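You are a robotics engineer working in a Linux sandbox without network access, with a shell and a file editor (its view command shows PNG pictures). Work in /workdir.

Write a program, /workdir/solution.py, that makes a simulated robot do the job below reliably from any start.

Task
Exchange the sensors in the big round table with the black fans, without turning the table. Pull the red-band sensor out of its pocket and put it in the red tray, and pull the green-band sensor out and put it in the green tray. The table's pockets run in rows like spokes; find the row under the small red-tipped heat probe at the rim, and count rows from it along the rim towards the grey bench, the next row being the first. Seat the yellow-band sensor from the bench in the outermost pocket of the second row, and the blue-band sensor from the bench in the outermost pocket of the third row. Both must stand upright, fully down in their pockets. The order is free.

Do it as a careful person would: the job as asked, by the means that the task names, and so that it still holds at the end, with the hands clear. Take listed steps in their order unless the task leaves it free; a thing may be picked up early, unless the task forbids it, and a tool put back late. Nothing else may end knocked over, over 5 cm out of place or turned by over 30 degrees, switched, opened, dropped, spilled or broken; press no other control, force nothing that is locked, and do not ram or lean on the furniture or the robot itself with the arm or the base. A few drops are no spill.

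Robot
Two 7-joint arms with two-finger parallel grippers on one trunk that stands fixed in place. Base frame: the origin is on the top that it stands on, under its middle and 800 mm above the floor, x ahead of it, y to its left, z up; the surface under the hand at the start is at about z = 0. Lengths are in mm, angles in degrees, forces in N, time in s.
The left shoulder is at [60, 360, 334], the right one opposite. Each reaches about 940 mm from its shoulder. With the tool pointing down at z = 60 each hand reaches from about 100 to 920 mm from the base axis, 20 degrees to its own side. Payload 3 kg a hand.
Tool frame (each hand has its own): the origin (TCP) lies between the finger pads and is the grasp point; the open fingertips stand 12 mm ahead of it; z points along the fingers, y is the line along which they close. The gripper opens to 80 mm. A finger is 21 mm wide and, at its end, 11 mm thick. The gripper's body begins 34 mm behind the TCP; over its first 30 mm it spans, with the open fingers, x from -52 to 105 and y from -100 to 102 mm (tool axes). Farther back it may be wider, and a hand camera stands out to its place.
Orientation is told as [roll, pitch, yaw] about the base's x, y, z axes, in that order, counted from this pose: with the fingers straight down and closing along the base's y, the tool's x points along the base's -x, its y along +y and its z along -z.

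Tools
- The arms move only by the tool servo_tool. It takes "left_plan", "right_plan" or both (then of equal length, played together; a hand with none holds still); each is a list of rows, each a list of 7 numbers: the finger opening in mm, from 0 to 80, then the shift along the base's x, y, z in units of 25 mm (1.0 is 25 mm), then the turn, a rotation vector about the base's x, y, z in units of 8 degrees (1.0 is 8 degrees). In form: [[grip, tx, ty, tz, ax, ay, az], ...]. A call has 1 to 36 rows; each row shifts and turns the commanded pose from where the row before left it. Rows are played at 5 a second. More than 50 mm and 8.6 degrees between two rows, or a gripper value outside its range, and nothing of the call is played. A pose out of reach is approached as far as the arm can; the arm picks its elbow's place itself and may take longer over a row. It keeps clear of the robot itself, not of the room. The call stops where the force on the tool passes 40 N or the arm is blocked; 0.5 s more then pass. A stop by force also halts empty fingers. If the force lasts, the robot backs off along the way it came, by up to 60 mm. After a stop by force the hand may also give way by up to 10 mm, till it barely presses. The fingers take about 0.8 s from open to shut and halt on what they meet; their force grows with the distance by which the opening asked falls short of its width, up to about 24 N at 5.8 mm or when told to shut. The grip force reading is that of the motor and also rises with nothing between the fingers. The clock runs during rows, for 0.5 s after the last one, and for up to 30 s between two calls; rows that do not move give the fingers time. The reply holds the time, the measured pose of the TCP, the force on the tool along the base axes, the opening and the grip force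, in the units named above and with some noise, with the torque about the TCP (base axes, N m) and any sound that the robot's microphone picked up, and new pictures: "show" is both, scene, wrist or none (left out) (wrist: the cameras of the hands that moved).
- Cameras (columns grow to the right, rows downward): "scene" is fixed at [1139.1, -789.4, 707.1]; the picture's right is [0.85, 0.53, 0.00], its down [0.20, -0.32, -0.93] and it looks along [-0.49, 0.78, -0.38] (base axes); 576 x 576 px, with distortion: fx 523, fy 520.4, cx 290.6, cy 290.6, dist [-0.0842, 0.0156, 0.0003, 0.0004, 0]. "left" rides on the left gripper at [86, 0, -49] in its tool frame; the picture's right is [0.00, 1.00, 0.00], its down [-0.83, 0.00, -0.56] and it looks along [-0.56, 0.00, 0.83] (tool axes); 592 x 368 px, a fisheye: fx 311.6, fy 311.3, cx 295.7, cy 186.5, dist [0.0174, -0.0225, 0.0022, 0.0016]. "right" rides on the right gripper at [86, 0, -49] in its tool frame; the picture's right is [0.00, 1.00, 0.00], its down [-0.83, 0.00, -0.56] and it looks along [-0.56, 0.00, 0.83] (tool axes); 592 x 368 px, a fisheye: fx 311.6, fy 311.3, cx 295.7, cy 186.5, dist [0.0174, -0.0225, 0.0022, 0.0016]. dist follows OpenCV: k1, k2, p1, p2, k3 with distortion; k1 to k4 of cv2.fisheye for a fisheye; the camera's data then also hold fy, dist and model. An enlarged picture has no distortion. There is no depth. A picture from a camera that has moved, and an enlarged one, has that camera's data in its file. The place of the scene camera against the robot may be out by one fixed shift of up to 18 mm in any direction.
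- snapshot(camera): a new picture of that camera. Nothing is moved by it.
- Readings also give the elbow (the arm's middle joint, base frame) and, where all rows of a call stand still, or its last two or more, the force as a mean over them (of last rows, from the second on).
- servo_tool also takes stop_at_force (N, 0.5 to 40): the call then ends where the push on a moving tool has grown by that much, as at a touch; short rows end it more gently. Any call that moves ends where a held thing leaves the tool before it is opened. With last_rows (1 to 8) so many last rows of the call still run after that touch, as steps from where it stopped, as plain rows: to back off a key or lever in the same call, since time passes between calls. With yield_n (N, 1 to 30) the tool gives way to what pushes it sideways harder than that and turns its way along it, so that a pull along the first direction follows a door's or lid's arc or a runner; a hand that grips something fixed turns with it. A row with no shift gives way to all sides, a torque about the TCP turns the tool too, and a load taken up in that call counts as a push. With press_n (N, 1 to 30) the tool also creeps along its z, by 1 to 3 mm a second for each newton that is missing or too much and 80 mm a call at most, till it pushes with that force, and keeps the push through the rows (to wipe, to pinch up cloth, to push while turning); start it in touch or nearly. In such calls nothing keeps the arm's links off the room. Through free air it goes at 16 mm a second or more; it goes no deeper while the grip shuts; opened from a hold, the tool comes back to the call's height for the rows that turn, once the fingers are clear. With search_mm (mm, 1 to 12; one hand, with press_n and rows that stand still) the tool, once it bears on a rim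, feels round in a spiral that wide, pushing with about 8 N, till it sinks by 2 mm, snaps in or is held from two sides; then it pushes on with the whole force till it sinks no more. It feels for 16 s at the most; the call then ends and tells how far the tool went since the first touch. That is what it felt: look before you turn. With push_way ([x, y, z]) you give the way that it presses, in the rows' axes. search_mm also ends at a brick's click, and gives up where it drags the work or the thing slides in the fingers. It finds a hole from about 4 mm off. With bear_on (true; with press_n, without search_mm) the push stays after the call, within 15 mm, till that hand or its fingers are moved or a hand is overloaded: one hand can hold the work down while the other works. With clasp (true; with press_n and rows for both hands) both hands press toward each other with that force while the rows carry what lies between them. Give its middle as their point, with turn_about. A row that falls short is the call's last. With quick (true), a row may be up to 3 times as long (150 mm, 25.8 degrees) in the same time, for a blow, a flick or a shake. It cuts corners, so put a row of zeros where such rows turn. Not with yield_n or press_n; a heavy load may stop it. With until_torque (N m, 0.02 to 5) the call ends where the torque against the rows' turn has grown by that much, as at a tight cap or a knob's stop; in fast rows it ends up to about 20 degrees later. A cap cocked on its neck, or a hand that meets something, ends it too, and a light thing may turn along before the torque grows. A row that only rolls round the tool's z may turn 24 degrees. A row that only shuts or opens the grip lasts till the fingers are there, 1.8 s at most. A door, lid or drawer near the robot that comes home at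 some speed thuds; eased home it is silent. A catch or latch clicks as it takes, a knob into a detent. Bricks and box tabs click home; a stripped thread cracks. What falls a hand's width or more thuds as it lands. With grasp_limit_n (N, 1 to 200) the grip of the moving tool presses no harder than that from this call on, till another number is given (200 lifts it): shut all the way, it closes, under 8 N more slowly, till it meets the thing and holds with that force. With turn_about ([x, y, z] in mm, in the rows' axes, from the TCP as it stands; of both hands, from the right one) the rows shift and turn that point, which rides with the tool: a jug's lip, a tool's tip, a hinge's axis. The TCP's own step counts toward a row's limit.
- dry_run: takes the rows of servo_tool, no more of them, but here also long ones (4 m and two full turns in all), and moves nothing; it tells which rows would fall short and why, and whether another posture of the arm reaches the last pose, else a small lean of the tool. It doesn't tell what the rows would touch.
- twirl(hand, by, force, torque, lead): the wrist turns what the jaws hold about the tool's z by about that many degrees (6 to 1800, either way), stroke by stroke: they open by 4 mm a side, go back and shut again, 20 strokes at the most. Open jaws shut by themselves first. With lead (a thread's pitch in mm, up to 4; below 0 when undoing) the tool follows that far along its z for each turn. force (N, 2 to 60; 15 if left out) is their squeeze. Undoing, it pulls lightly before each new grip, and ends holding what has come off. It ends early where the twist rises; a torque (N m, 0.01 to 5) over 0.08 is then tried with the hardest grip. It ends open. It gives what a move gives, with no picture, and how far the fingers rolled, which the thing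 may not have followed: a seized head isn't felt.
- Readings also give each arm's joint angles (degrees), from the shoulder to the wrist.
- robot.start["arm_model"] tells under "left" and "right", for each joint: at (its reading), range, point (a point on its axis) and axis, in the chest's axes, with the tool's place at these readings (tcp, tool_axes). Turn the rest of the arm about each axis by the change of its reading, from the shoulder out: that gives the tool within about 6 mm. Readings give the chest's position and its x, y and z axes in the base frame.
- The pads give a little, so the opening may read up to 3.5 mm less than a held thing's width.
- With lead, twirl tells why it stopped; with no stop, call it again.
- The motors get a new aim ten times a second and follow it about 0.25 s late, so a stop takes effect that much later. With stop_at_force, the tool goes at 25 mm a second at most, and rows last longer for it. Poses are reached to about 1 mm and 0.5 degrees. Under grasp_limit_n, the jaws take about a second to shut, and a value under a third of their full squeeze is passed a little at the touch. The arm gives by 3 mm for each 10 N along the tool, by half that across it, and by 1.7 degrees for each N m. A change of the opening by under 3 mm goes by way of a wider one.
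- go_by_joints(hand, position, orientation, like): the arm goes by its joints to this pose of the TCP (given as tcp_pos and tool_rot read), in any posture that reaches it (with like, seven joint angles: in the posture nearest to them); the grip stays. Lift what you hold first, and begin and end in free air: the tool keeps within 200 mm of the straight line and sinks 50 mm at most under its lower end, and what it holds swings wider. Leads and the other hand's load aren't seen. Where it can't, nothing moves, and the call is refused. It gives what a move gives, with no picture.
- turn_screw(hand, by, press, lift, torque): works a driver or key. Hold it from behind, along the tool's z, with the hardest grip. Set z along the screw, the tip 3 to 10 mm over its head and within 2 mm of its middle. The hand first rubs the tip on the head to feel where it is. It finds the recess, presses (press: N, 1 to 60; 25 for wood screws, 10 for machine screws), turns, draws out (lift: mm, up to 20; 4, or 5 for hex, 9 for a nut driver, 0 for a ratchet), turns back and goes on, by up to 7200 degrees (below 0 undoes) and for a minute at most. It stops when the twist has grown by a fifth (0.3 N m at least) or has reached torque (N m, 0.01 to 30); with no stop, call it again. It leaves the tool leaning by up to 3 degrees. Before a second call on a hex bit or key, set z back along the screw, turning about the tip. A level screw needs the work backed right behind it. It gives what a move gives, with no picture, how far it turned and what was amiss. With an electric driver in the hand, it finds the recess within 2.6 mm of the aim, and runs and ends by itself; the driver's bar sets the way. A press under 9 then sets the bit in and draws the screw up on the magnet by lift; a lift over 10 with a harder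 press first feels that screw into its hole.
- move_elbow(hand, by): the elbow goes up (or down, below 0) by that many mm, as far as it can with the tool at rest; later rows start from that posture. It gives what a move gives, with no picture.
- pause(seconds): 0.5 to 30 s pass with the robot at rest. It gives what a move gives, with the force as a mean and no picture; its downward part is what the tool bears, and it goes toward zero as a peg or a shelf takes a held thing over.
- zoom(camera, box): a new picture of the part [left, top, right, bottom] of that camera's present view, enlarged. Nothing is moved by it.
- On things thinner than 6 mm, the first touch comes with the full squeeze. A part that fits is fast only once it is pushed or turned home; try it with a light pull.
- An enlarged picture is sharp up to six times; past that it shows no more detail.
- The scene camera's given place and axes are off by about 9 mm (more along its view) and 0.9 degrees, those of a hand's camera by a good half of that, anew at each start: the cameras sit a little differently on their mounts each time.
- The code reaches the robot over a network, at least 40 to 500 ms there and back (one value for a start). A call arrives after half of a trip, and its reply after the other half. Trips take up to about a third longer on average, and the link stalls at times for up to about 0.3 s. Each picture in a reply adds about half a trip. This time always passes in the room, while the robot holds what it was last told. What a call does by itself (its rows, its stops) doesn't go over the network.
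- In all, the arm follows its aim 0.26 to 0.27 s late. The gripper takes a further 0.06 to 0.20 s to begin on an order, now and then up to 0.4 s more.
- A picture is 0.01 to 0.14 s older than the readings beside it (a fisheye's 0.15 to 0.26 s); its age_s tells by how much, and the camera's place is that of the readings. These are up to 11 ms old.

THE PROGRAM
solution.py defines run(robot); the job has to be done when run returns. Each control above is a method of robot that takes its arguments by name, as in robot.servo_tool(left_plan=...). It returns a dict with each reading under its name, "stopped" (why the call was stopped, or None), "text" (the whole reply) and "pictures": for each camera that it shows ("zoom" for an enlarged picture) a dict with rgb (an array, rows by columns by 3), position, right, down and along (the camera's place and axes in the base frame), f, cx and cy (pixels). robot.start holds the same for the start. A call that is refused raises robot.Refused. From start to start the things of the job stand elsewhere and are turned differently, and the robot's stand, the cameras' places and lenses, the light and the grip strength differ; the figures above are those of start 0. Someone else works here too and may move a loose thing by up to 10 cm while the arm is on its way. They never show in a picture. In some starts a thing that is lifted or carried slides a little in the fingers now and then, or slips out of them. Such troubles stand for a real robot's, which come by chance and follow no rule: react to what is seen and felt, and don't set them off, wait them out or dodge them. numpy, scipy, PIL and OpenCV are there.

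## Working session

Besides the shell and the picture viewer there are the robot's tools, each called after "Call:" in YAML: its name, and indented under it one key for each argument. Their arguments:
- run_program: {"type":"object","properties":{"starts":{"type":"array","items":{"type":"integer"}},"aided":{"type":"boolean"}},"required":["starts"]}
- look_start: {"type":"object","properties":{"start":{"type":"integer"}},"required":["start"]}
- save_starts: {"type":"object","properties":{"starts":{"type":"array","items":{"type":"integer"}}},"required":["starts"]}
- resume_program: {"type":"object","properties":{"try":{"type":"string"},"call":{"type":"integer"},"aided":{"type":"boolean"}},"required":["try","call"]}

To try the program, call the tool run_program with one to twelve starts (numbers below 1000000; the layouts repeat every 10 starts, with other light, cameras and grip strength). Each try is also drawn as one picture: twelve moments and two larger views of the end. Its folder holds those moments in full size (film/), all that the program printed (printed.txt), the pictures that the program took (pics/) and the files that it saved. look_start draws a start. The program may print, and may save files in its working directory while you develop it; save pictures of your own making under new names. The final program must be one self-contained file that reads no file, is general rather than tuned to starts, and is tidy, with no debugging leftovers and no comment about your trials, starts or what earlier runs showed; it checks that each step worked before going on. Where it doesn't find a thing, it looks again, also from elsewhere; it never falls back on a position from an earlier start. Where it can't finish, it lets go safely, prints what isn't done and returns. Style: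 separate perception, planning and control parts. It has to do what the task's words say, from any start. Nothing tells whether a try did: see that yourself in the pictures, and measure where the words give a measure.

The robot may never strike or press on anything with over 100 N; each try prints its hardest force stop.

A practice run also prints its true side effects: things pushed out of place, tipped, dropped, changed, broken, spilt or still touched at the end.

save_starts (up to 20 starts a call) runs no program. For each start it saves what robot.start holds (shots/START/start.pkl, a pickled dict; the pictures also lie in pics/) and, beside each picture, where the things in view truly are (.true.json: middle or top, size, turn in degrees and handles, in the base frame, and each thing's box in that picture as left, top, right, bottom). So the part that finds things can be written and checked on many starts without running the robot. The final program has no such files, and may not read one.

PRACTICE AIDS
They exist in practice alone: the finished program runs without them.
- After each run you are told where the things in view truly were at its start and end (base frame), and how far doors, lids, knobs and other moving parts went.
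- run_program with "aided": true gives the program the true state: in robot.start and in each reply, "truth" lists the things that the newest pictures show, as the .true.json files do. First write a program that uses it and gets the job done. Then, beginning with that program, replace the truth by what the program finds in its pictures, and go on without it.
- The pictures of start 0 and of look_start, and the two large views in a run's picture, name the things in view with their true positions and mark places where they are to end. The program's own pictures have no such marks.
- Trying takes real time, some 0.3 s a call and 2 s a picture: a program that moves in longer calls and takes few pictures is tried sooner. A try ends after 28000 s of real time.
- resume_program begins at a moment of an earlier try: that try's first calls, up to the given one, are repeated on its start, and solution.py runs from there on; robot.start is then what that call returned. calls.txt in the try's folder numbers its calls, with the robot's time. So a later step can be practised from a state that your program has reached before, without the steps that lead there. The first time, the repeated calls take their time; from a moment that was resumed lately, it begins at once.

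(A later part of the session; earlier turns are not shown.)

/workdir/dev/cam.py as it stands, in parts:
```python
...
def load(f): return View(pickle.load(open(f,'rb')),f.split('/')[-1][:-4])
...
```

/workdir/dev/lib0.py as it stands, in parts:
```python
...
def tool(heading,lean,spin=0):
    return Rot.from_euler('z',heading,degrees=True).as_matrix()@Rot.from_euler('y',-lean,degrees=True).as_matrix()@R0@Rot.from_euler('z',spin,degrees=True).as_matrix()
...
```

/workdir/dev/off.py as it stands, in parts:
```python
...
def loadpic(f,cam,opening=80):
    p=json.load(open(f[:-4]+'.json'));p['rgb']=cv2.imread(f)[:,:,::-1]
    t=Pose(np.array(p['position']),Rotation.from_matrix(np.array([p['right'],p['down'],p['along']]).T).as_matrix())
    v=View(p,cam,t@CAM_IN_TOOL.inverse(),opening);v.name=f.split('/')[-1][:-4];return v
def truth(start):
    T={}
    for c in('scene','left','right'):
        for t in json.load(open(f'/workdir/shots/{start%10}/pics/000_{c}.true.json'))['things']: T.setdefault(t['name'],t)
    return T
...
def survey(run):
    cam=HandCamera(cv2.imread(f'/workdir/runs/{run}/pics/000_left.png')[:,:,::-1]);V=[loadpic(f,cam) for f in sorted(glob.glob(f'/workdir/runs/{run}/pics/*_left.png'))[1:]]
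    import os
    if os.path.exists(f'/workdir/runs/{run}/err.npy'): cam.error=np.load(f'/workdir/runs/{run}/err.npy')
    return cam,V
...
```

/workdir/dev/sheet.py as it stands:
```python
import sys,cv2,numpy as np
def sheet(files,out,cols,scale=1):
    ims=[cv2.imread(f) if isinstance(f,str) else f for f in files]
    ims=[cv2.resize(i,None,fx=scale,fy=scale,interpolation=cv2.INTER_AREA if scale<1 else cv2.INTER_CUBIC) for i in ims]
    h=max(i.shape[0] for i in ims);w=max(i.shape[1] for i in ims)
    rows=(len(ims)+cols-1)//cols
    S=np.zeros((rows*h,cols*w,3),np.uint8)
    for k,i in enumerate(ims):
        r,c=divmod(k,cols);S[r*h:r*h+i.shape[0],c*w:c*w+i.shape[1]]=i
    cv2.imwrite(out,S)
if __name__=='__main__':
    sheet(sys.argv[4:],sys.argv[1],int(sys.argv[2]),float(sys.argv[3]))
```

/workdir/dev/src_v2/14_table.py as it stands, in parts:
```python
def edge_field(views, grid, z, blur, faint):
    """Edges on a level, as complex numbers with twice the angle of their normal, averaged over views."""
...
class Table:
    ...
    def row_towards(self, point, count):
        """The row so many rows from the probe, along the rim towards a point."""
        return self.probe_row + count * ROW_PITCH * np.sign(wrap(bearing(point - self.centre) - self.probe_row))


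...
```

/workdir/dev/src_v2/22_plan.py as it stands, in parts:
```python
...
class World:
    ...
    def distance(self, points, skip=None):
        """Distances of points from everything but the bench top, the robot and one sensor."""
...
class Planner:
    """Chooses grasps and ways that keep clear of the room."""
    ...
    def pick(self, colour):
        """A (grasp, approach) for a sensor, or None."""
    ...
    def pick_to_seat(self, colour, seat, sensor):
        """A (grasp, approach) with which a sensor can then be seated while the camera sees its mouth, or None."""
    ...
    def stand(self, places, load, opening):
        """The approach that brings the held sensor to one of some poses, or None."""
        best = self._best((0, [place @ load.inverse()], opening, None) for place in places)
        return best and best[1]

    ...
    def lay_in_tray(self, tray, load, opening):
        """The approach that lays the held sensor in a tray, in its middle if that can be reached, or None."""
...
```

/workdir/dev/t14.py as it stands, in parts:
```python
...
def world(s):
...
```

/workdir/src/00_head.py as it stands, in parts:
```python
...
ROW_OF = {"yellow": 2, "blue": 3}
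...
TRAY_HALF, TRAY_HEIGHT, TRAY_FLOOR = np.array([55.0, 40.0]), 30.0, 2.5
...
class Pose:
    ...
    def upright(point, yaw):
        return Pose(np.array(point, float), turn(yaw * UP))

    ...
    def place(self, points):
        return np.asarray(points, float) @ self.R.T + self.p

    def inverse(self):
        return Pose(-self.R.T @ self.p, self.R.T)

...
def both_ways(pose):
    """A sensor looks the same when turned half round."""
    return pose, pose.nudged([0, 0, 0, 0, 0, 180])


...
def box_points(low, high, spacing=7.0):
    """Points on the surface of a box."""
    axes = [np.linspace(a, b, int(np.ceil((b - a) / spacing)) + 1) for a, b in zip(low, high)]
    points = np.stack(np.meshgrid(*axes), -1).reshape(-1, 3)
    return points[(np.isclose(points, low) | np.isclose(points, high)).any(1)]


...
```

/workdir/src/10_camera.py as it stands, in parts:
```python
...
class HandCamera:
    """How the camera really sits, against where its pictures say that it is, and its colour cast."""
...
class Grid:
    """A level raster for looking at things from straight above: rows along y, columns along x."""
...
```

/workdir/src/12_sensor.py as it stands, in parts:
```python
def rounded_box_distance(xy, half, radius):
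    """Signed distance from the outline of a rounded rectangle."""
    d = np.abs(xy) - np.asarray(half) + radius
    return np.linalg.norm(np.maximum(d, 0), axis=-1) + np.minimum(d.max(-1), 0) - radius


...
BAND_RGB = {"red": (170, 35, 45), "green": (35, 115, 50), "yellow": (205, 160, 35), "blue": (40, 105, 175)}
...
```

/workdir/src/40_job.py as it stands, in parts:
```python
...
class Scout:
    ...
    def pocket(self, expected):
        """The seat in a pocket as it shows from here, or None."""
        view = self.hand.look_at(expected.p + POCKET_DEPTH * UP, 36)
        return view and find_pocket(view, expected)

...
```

View /workdir/dev/a.png

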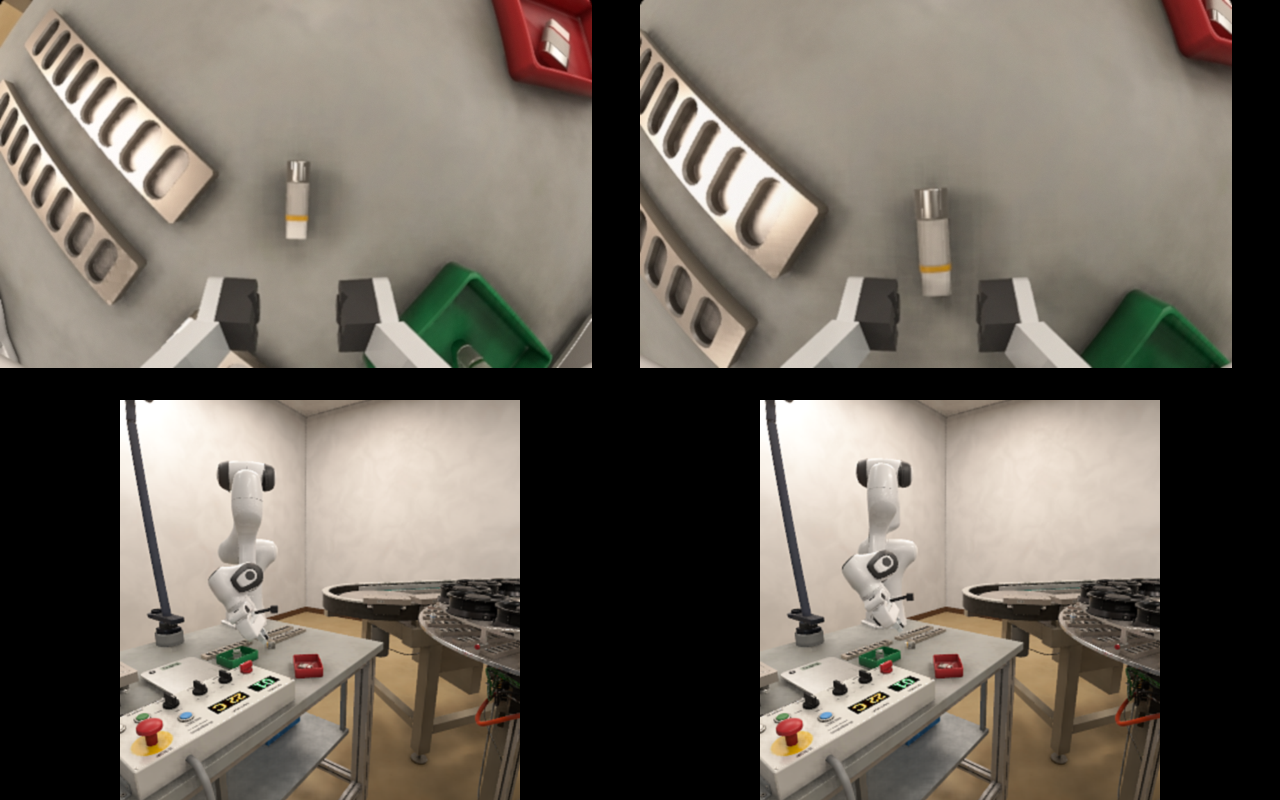

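```bash
cd /workdir; python - <<'E'
exec(open('/workdir/dev/off.py').read())
cam=HandCamera(np.zeros((2,2,3)))
v=loadpic('/workdir/runs/019_start72/pics/347_left.png',cam,24);t=v.hand
g=Pose(np.array([348,174.5,19.8]),t.R)
tray=Pose.upright([345,35,0],90)
rim=tray.place(box_points([-55,-40,29.9],[55,40,30],10));rim=rim[rounded_box_distance(tray.inverse().place(rim)[:,:2],TRAY_HALF,0)>-1]
L=np.unique(g.inverse().place(rim).round(),axis=0)
print(L[L[:,0].argsort()[::-1]][:12])
for k in range(10):
    for n,x in truth(k).items():
        pass
print([ (x['centre']) for c in('scene','left','right') for x in json.load(open(f'/workdir/shots/2/pics/000_{c}.true.json'))['things'] if 'bar' in x['name']])
E
python - <<'E'
import cv2
im=cv2.imread('/workdir/runs/019_start72/film/09_527s.png');print(im.shape)
a=cv2.resize(im[170:290,80:200],None,fx=6,fy=6,interpolation=cv2.INTER_CUBIC)
b=cv2.imread('/workdir/shots/1000/pics/000_scene.png');c=cv2.imread('/workdir/shots/1003/pics/000_scene.png')
import numpy as np
cv2.imwrite('/workdir/dev/a.png',np.hstack([a,cv2.resize(b,(720,720)),cv2.resize(c,(720,720))]))
E
```

```text
[[-10.  90. -20.]
 [-11.  90. -20.]
 [-15.  98. -23.]
 [-17.  84. -25.]
 [-20. 106. -27.]
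 [-24.  78. -29.]
 [-25. 114. -30.]
 [-30. 122. -34.]
 [-30.  72. -34.]
 [-35. 130. -37.]
 [-37.  66. -39.]
 [-39. 138. -40.]]
[[315.0, 320.0, 6.0], [315.0, 320.0, 6.0], [315.0, 320.0, 6.0]]
(400, 640, 3)
```

View /workdir/dev/a.png

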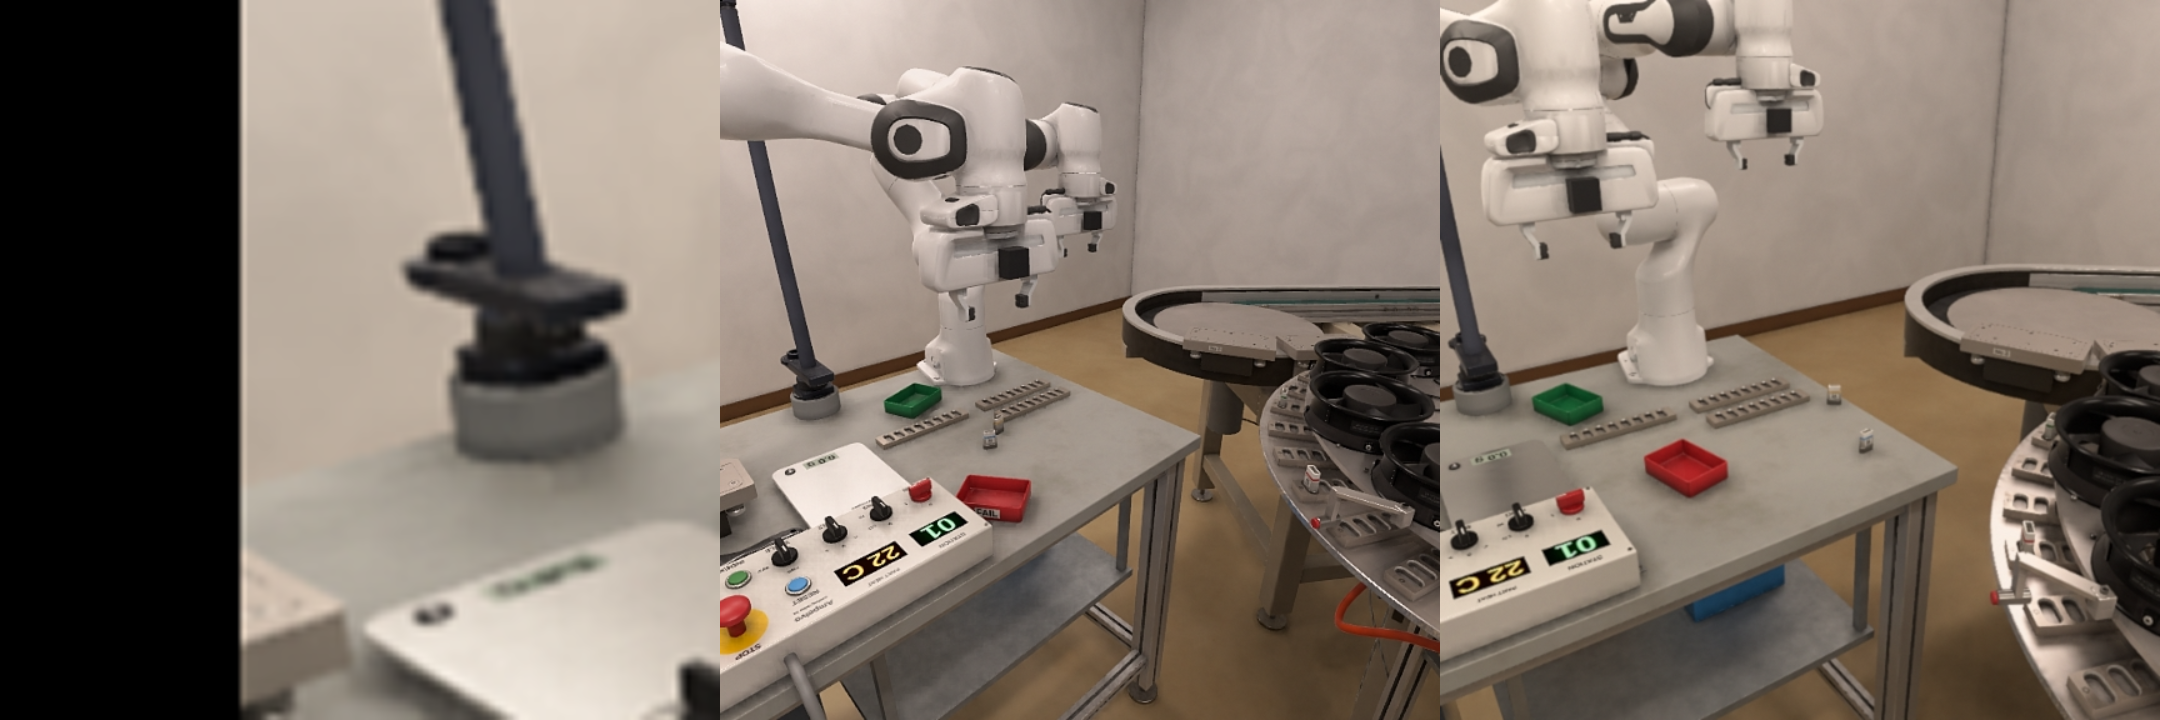

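```bash
cd /workdir; cat dev/t14.py; grep -h "close" runs/014_start6*/log.txt | awk '{print $4,$7,$8}' | sort | uniq -c | sort -k2,2 -k1,1nr | head -40
```

```text
exec(open('dev/off.py').read())
st=pickle.load(open('shots/0/start.pkl','rb'));arm=Arm(st,'left')
def world(s):
    T=truth(s);W=World(arm.shoulder);d=np.array(T['fifth outer pocket']['top'])-[901,367,124]
    W.table=Table(np.array([1293.5,676.5,120])+d,-121.7)
    g=Grid([0,-250],[800,850],3.);xy=g.xy-d[:2]
    h=55.*((abs(xy[...,0]-560)<95)&(xy[...,1]<22))+22*((abs(xy[...,0]-518)<22)&(xy[...,1]<-10))+130*(np.hypot(xy[...,0]-400,xy[...,1]-1080)<340)
    W.set_fixtures(g,h)
    for c in('red','green'):t=T[c+' sorting tray'];W.trays[c]=Pose.upright([*t['centre'][:2],0],t['yaw'])
    for c in BAND_RGB:t=T[c+'-band sensor'];W.sensors[c]=Pose.upright(np.array(t['centre'])-18*UP,t['yaw'])
    return W
def desc(W,w,op,c):
    R=w.goal.R;return f"h{bearing(R[:,2]):.0f} l{tool_lean(w.goal):.0f} {'F' if R[2,0]>0 else 'U'} room{w.room:.0f} {w.joints.round().astype(int).tolist()}"
if __name__=='__main__':
  for s in map(int,sys.argv[1:]):
    W=world(s);P=Planner(arm,W);q=P.posture(Pose(np.array([780.,400,300]),tool_axes(15,40,180)))
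    def go(w,op,load=None):
        global q
        r=P.route(q,w.joints,op,load);q=w.joints;return 'NOROUTE' if r is None else len(r)
    for c in('red','green'):
        t=time.time();r=P.pick(c)
        if r is None: print(s,c,'NONE');continue
        g,w=r;a=desc(W,w,g.opening,c),go(w,g.opening);del W.sensors[c];w2=P.lay_in_tray(W.trays[c],g.tool.inverse(),g.width+10)
        print(s,c,g.width,round(g.tool.place([0,0,4])[2],1),*a,'|',w2 and desc(W,w2,g.opening,c),w2 and go(w2,26,g.tool.inverse()),round(time.time()-t,1))
    for c,k in(('yellow',2),('blue',3)):
        seat=W.table.pocket(W.table.row_towards(np.zeros(3),k));t=time.time();r=P.pick_to_seat(c,seat,W.sensors[c])
        if r is None: print(s,c,'NONE');continue
        g,w=r;a=desc(W,w,g.opening,c),go(w,g.opening);del W.sensors[c];w2=P.stand(both_ways(seat),g.tool.inverse(),g.width+10)
        print(s,c,round(g.tool.place([0,0,4])[2],1),*a,'|',desc(W,w2,g.opening,c),go(w2,26,g.tool.inverse()),round(time.time()-t,1));W.sensors[c]=seat
      1 blue h-107 l40
      1 blue h-111 l40
      1 blue h-137 l40
      1 blue h-175 l40
      1 blue h-85 l40
      1 blue h108 l40
      1 blue h116 l30
      1 blue h155 l40
      1 blue h165 l30
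      1 blue h180 l40
      1 blue h52 l40
      9 green h20 l45
      1 green h20 l40
      3 red h31 l50
      2 red h24 l60
      2 red h34 l50
      1 red h28 l50
      1 red h29 l50
      1 red h44 l50
      2 yellow h-132 l40
      1 yellow h-122 l40
      1 yellow h-168 l40
      1 yellow h-170 l40
      1 yellow h-173 l40
      1 yellow h111 l40
      1 yellow h144 l40
      1 yellow h148 l5
      1 yellow h179 l40
      1 yellow h85 l40
```

```bash
cd /workdir; cat > dev/t45.py <<'E'
import sys;A=sys.argv[1:];sys.argv=sys.argv[:1]
exec(open('dev/t14.py').read())
old=PALM
def thick(h):
    return np.vstack([old,box_points([-h,-102,-100],[h,102,-34],8)])
for s in range(10):
    W=world(s);P=Planner(arm,W);out=[]
    for c in BAND_RGB:
        PALM=old
        if c in ROW_OF:
            seat=W.table.pocket(W.table.row_towards(np.zeros(3),ROW_OF[c]));g,w=P.pick_to_seat(c,seat,W.sensors[c]);S=W.sensors.pop(c)
            w2=P.stand(both_ways(seat),g.tool.inverse(),g.width+10);W.sensors[c]=seat
        else:
            g,w=P.pick(c);del W.sensors[c];w2=P.lay_in_tray(W.trays[c],g.tool.inverse(),g.width+10)
        r=[]
        for x in(w,w2):
            for p in(old,thick(31.5)):
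                q=x.goal.place(p);r.append(min(W.distance(q,c).min(),q[:,2].min()))
        out.append(f"{c} {r[0]:.0f}>{r[1]:.0f} {r[2]:.0f}>{r[3]:.0f}")
    print(s,' | '.join(out))
E
OMP_NUM_THREADS=1 python dev/t45.py
```

```text
0 red 13>4 23>22 | green 21>21 15>13 | yellow 12>10 11>11 | blue 28>28 18>18
1 red 13>4 35>35 | green 21>21 23>20 | yellow 28>28 18>18 | blue 28>28 18>18Traceback (most recent call last):
  File "/workdir/dev/t45.py", line 11, in <module>
    seat=W.table.pocket(W.table.row_towards(np.zeros(3),ROW_OF[c]));g,w=P.pick_to_seat(c,seat,W.sensors[c]);S=W.sensors.pop(c)
                                                                    ^^^
TypeError: cannot unpack non-iterable NoneType object
```

```bash
cd /workdir; cat > dev/t46.py <<'E'
exec(open('/workdir/dev/off.py').read())
ims=[]
for run in sys.argv[1:]:
    cam,V=survey(run);V=V[:8]
    grid=Grid([50,-150],[700,650],2.0)
    for z in(12,):
        E=np.abs(edge_field(V,grid,z,1.2,0.035))
        ims.append(np.dstack([np.clip(E*400,0,255).astype(np.uint8)]*3)[::-1])
    ims.append(np.dstack([((E>0.2)*255).astype(np.uint8)]*3)[::-1])
sheet(ims,'/workdir/dev/a.png',4,1.3)
E
OMP_NUM_THREADS=1 python dev/t46.py 019_start61 019_start70 019_start72 019_start73
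```

```text
(no output)
```

View /workdir/dev/a.png

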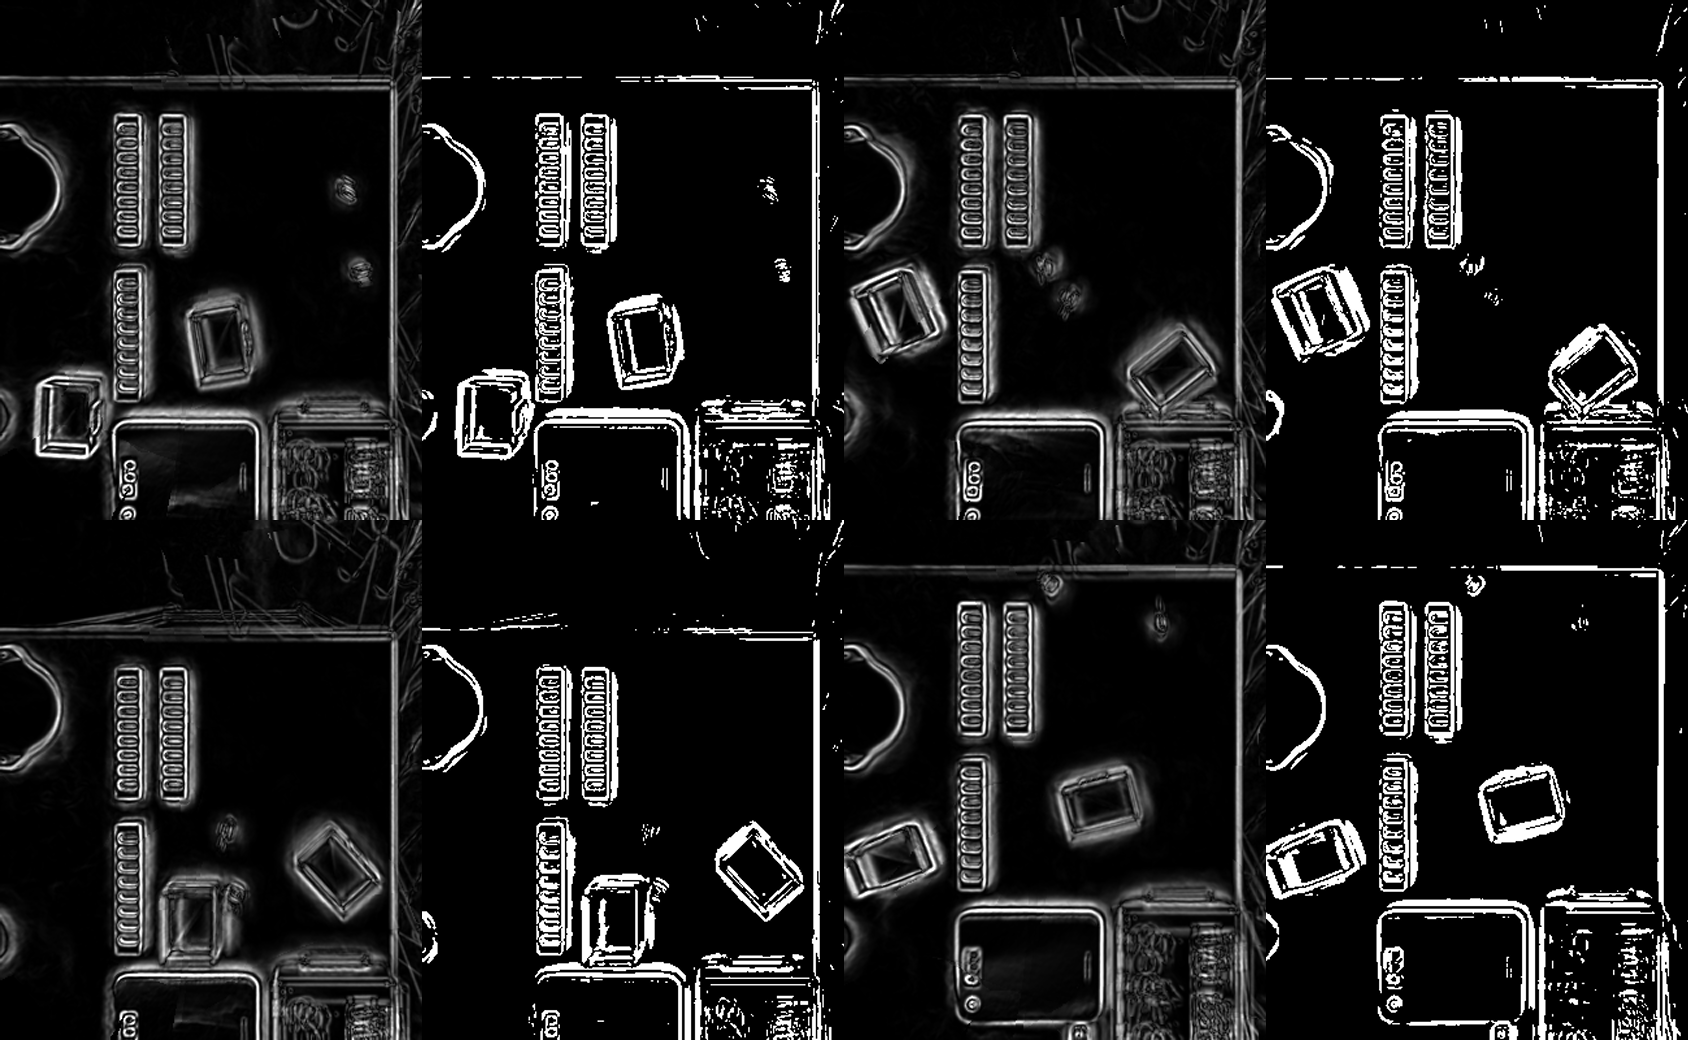

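```bash
cd /workdir; f() { sed 's/stopped in row \([0-9]*\) (left hand): the force on the tool changed by as much as[ a-z]* at/r\1/; s/the arm was stopped.*/stopped/' | grep -v "_check\|! [0-9]* seat" | cut -c1-170; }; grep -n "DROP" runs/019_start61/log.txt runs/019_start73/log.txt; echo; awk '/DROP blue/{p=1} p&&n++<16' runs/019_start61/log.txt | f; echo ...; grep -B7 -m1 "can't get" runs/019_start61/log.txt | f; echo ...; grep -B9 -A3 -m1 "no free way" runs/019_start73/log.txt | f; echo ...;  grep -B12 -A22 -m1 "slipped" runs/019_start61/log.txt | f
```

```text
runs/019_start61/log.txt:7:DROP red [501.2 363.9 200. ]
runs/019_start61/log.txt:41:DROP green [561.  312.3 300. ]
runs/019_start61/log.txt:60:DROP blue [454.1 234.3 100. ]
runs/019_start61/log.txt:75:DROP yellow [432.8 374.8 200. ]
runs/019_start73/log.txt:6:DROP red [390.6 468.7 300. ]
runs/019_start73/log.txt:28:DROP green [484.7 434.3 300. ]
runs/019_start73/log.txt:58:DROP yellow [489.2 405.5 300. ]

DROP blue [454.1 234.3 100. ]
#354 t430 release [454.2 233.8  71.1] y-123.1 t4.7
  #357 back_off to [438.1 245.2 157. ]
    #376 lying_sensor [419.1 312.8   6.7] [421.7 339.2   5.5] y-4.4 t90.0
  #376 found blue [421.7 339.2   5.5] y-4.4 t90.0
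  #377 back_off to [457.3 237.7 235.3]
 ! 377 travel no free way was found
 ! 377 take no free way was found
  #378 back_off to [462.7 245.9 295. ]
  #383 confirm yellow True [582.4 356.3  -1.8] y148.0 t0.0
  #386 confirm yellow True [582.4 356.3  -1.6] y148.0 t0.0
#388 t476 close yellow True w26.8 h-122 l40 load [-18.   -0.   25.4] q[ -8.  40.  -1. 109.  33.  64.  26.]
  #392 load True [-16.2   0.4  25.9] [-0.1  0.7  0.1] w26.8 at [596.3 383.2  63.9] y148.0 t0.5
DROP yellow [432.8 374.8 200. ]
...
DROP green [561.  312.3 300. ]
#152 t243 release [553.  313.1 273.9] y87.3 t22.7
  #155 back_off to [549.5 313.8 357.5]
  #159 tray green [157.   8.   0.] y86.8 t0.0
  REFUSED 160 it found no way there; nothing moved {'position': array([156.2, -80.7, 152.7]), 'like': array([ 80.9,  28.7,   0. , 107.4,  -6.9,  93.6,  -6.3])}
  REFUSED 161 it found no way there; nothing moved {'position': array([156.2, -80.7, 152.7]), 'like': array([ 80.9,  28.7,   0. , 107.4,  -6.9,  93.6,  -6.3])}
  REFUSED 162 it found no way there; nothing moved {'position': array([156.2, -80.7, 152.7]), 'like': array([ 80.9,  28.7,   0. , 107.4,  -6.9,  93.6,  -6.3])}
...
  #336 tray green [119.9 128.5   0. ] y21.3 t0.0
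#338 t395 release [124.3 123.    8.5] y-143.4 t30.0
  #342 tray green [120.4 127.7   0. ] y21.4 t0.0
#343 in place green True
  #349 confirm blue True [536.2 490.9   1. ] y95.1 t0.0
  #352 confirm blue True [536.  490.8   1. ] y95.1 t0.0
#354 t415 close blue True w26.6 h-175 l40 load [-15.7  -0.   22.8] q[-13.  42.  -0. 103.  -5.  75.  -5.]
  #358 load True [-16.2   0.3  23.8] [-0.   0.8  0. ] w26.6 at [567.8 492.8  64.1] y95.2 t0.9
  #359 back_off to [592.7 495.7 148.8]
 ! 359 travel no free way was found
  #360 back_off to [614.3 497.8 206. ]
#366 t446 release [537.5 490.1   0.4] y119.8 t0.1
...
#449 in place yellow True
  #450 confirm yellow True [903.3 368.4 122.3] y128.5 t0.0
  #451 pocket [901.5 368.1 123.4] y-51.5 t0.0
#451 in place yellow True
    #455 lying_sensor [550.8 364.6   5.5] [524.2 365.2   5.5] y86.1 t90.0
  #455 confirm red True [524.2 365.2   5.5] y86.1 t90.0
    #458 lying_sensor [550.5 363.4   5.5] [524.3 365.2   5.5] y86.1 t90.0
  #458 confirm red True [524.3 365.2   5.5] y86.1 t90.0
#460 t599 close red True w26.7 h176 l35 load [17.2  0.  26.2] q[ -1.  41.   1. 108.  -3.  67.  -2.]
  #463 t605 STOP stopped (left hand): the held thing left the tool; the commanded pose is no at [566.1 305.2  88.3] short [-159.4 -183.3   15. ] F [-0.3 -1.5  0.6] w0.2
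  #464 t606 STOP None at [565.9 309.7  88.2] short [ 0.2 -4.5  0.1] F [ 0.1 -0.4  1.6] w0.2
#464 t606 release [537.7 312.2  74.8] y85.3 t86.4
 ! 464 travel the sensor slipped out of the fingers
  #465 back_off to [581.8 309.4 144.5]
  #469 tray red [388.3 123.5   0. ] y100.0 t0.0
#478 in place red False
    #497 lying_sensor [517.2 258.4   6.1] [511.  232.6   5.5] y166.8 t90.0
  #497 found red [511.  232.6   5.5] y166.8 t90.0
    #501 lying_sensor [517.1 258.3   5.5] [511.  233.2   5.5] y166.8 t90.0
  #501 confirm red True [511.  233.2   5.5] y166.8 t90.0
    #504 lying_sensor [517.1 258.9   5.5] [511.2 233.1   5.5] y167.4 t90.0
  #504 confirm red True [511.2 233.1   5.5] y167.4 t90.0
#507 t651 close red False w40.5 h-103 l35 load [17.2  0.  26.2] q[  5.  30.  -0. 131.  59.  42.  29.]
    #513 lying_sensor [516.9 258.9   5.5] None
  #513 confirm red False [511.2 233.1   5.5] y167.4 t90.0
    #532 lying_sensor [514.1 246.7   6.1] [505.6 222.6   5.5] y161.4 t90.0
  #532 found red [505.6 222.6   5.5] y161.4 t90.0
    #537 lying_sensor [514.  247.6   5.5] [505.8 222.6   5.5] y161.4 t90.0
  #537 confirm red True [505.8 222.6   5.5] y161.4 t90.0
    #540 lying_sensor [514.2 247.6   5.5] [506.  222.4   5.5] y162.6 t90.0
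  #540 confirm red True [506.  222.4   5.5] y162.6 t90.0
#543 t690 close red False w40.1 h-107 l35 load [17.2  0.  26.2] q[  5.  30.   0. 131.  56.  43.  29.]
    #550 lying_sensor [513.9 247.6   5.5] [501.4 216.5   5.5] y159.5 t90.0
  #550 confirm red True [501.4 216.5   5.5] y159.5 t90.0
```

```bash
cd /workdir; f() { sed 's/stopped in row \([0-9]*\) (left hand): the force on the tool changed by as much as[ a-z]* at/r\1/; s/the arm was stopped.*/stopped/' | grep -v "_check\|! [0-9]* seat" | cut -c1-190; }; grep -B12 -m1 "take the arm can't" runs/019_start61/log.txt | f; grep -c REFUSED runs/0{12,13,14,19}*/log.txt | grep -v ":0"; grep -h REFUSED runs/0{12,13,14,19}*/log.txt | cut -d' ' -f5- | sed 's/it found no way there; nothing moved//; s/array//g' | sort | uniq -c | sort -nr | cut -c1-170 | head -20; python -c "
import pickle;m=pickle.load(open('/workdir/shots/0/start.pkl','rb'))['arm_model']['left'];print(m['range'])"
```

```text
 ! 717 take it could not be picked up
  #718 back_off to [514.6 233.3 139.7]
  #722 tray green [156.2   7.9   0. ] y87.1 t0.0
#731 in place green False
 ! 878 find_sensor the sensor was not found
 ! 878 take the sensor was not found
  #879 back_off to [792.1 340.3 359.4]
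  REFUSED 879 it found no way there; nothing moved {'position': array([418.5, 297.3, 268.2]), 'like': array([ 127.6,   64.7, -111.2,  152. ,   41.3,   67.9,   65.6])}
  REFUSED 880 it found no way there; nothing moved {'position': array([418.5, 297.3, 268.2]), 'like': array([ 127.6,   64.7, -111.2,  152. ,   41.3,   67.9,   65.6])}
  REFUSED 881 it found no way there; nothing moved {'position': array([418.5, 297.3, 268.2]), 'like': array([ 127.6,   64.7, -111.2,  152. ,   41.3,   67.9,   65.6])}
 ! 881 travel the arm can't get to its place
 ! 881 take the arm can't get to its place
runs/012_start51/log.txt:3
runs/014_start67/log.txt:2
runs/019_start61/log.txt:11
runs/019_start72/log.txt:1
runs/019_start73/log.txt:1
      6  {'position': ([418.5, 297.3, 268.2]), 'like': ([ 127.6,   64.7, -111.2,  152. ,   41.3,   67.9,   65.6])}
      3  {'position': ([156.3, -93.2, 190.5]), 'like': ([ 81.2,  27. ,   0. , 103.6,  -6.8,  99. ,  -6.7])}
      3  {'position': ([156.2, -80.7, 152.7]), 'like': ([ 80.9,  28.7,   0. , 107.4,  -6.9,  93.6,  -6.3])}
      1  {'position': ([768.9, 299.7, 312.3]), 'like': ([-23.2,  20.1,  28.9, 108.7,  46.5,  24.4, -31.2])}
      1  {'position': ([529.5, 141.2, 114.3]), 'like': ([  23.9,   22.3,  -12.5,  129.7, -104.5,  -14. ,  -49.7])}
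      1  {'position': ([501.2, 363.9, 200. ]), 'like': ([-54.5, -14.8,  60. , 153. , 151.2,  18.3,  37. ])}
      1  {'position': ([390.6, 468.7, 300. ]), 'like': ([-53.5, -47.8,  30. , 163.7,  48.1,  56. , 101.2])}
      1  {'position': ([353.5, 149.1, 300. ]), 'like': ([  16.2,  -34. ,    0. ,  163.6, -116.5,  -13.8,  -75.2])}
      1  {'position': ([133.8, 162.2,  98.2]), 'like': ([  71.6,   10. ,  -27.2,  158.8, -141.8,  -27. ,   15.7])}
[[-164.0, 164.0], [-99.0, 99.0], [-164.0, 164.0], [6.0, 174.0], [-164.0, 164.0], [-33.0, 179.0], [-209.0, 119.0]]
```

```bash
cd /workdir; wc -l src/*.py; ls dev; ls runs | tail -20
```

```text
  172 src/00_head.py
  134 src/10_camera.py
  319 src/12_sensor.py
  122 src/14_table.py
   80 src/16_bench.py
   87 src/20_arm.py
  327 src/22_plan.py
  206 src/30_control.py
  402 src/40_job.py
 1849 total
a.png
b.png
c1.pkl
c2.pkl
cam.py
col.py
d003.npy
drop.py
drop2.py
e1.py
e2.py
e3.py
e4.py
e5.py
e6.py
e7.py
e8.py
e9.py
ed.py
h3.npy
h6.npy
h8.npy
h9.npy
kin.py
lib0.py
log.py
mk.sh
near.py
off.py
pic.py
reach.py
sheet.py
show.py
src_v1
src_v2
stop.py
t1.py
t10.py
t11.py
t12.py
t13.py
t14.py
t15.py
t16.py
t17.py
t18.py
t19.py
t2.py
t20.py
t21.py
t22.py
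t23.py
t24.py
t25.py
t3.py
t30.py
t31.py
t32.py
t33.py
t34.py
t35.py
t36.py
t37.py
t38.py
t4.py
t40.py
t41.py
t42.py
t43.py
t44.py
t45.py
t46.py
t5.py
t6.py
t7.py
t8.py
t9.py
tab.py
012_start56
013_start52
013_start53
013_start58
014_start60
014_start61
014_start62
014_start63
014_start64
014_start65
014_start66
014_start67
014_start68
014_start69
015_start61
016_start61
019_start61
019_start70
019_start72
019_start73
```

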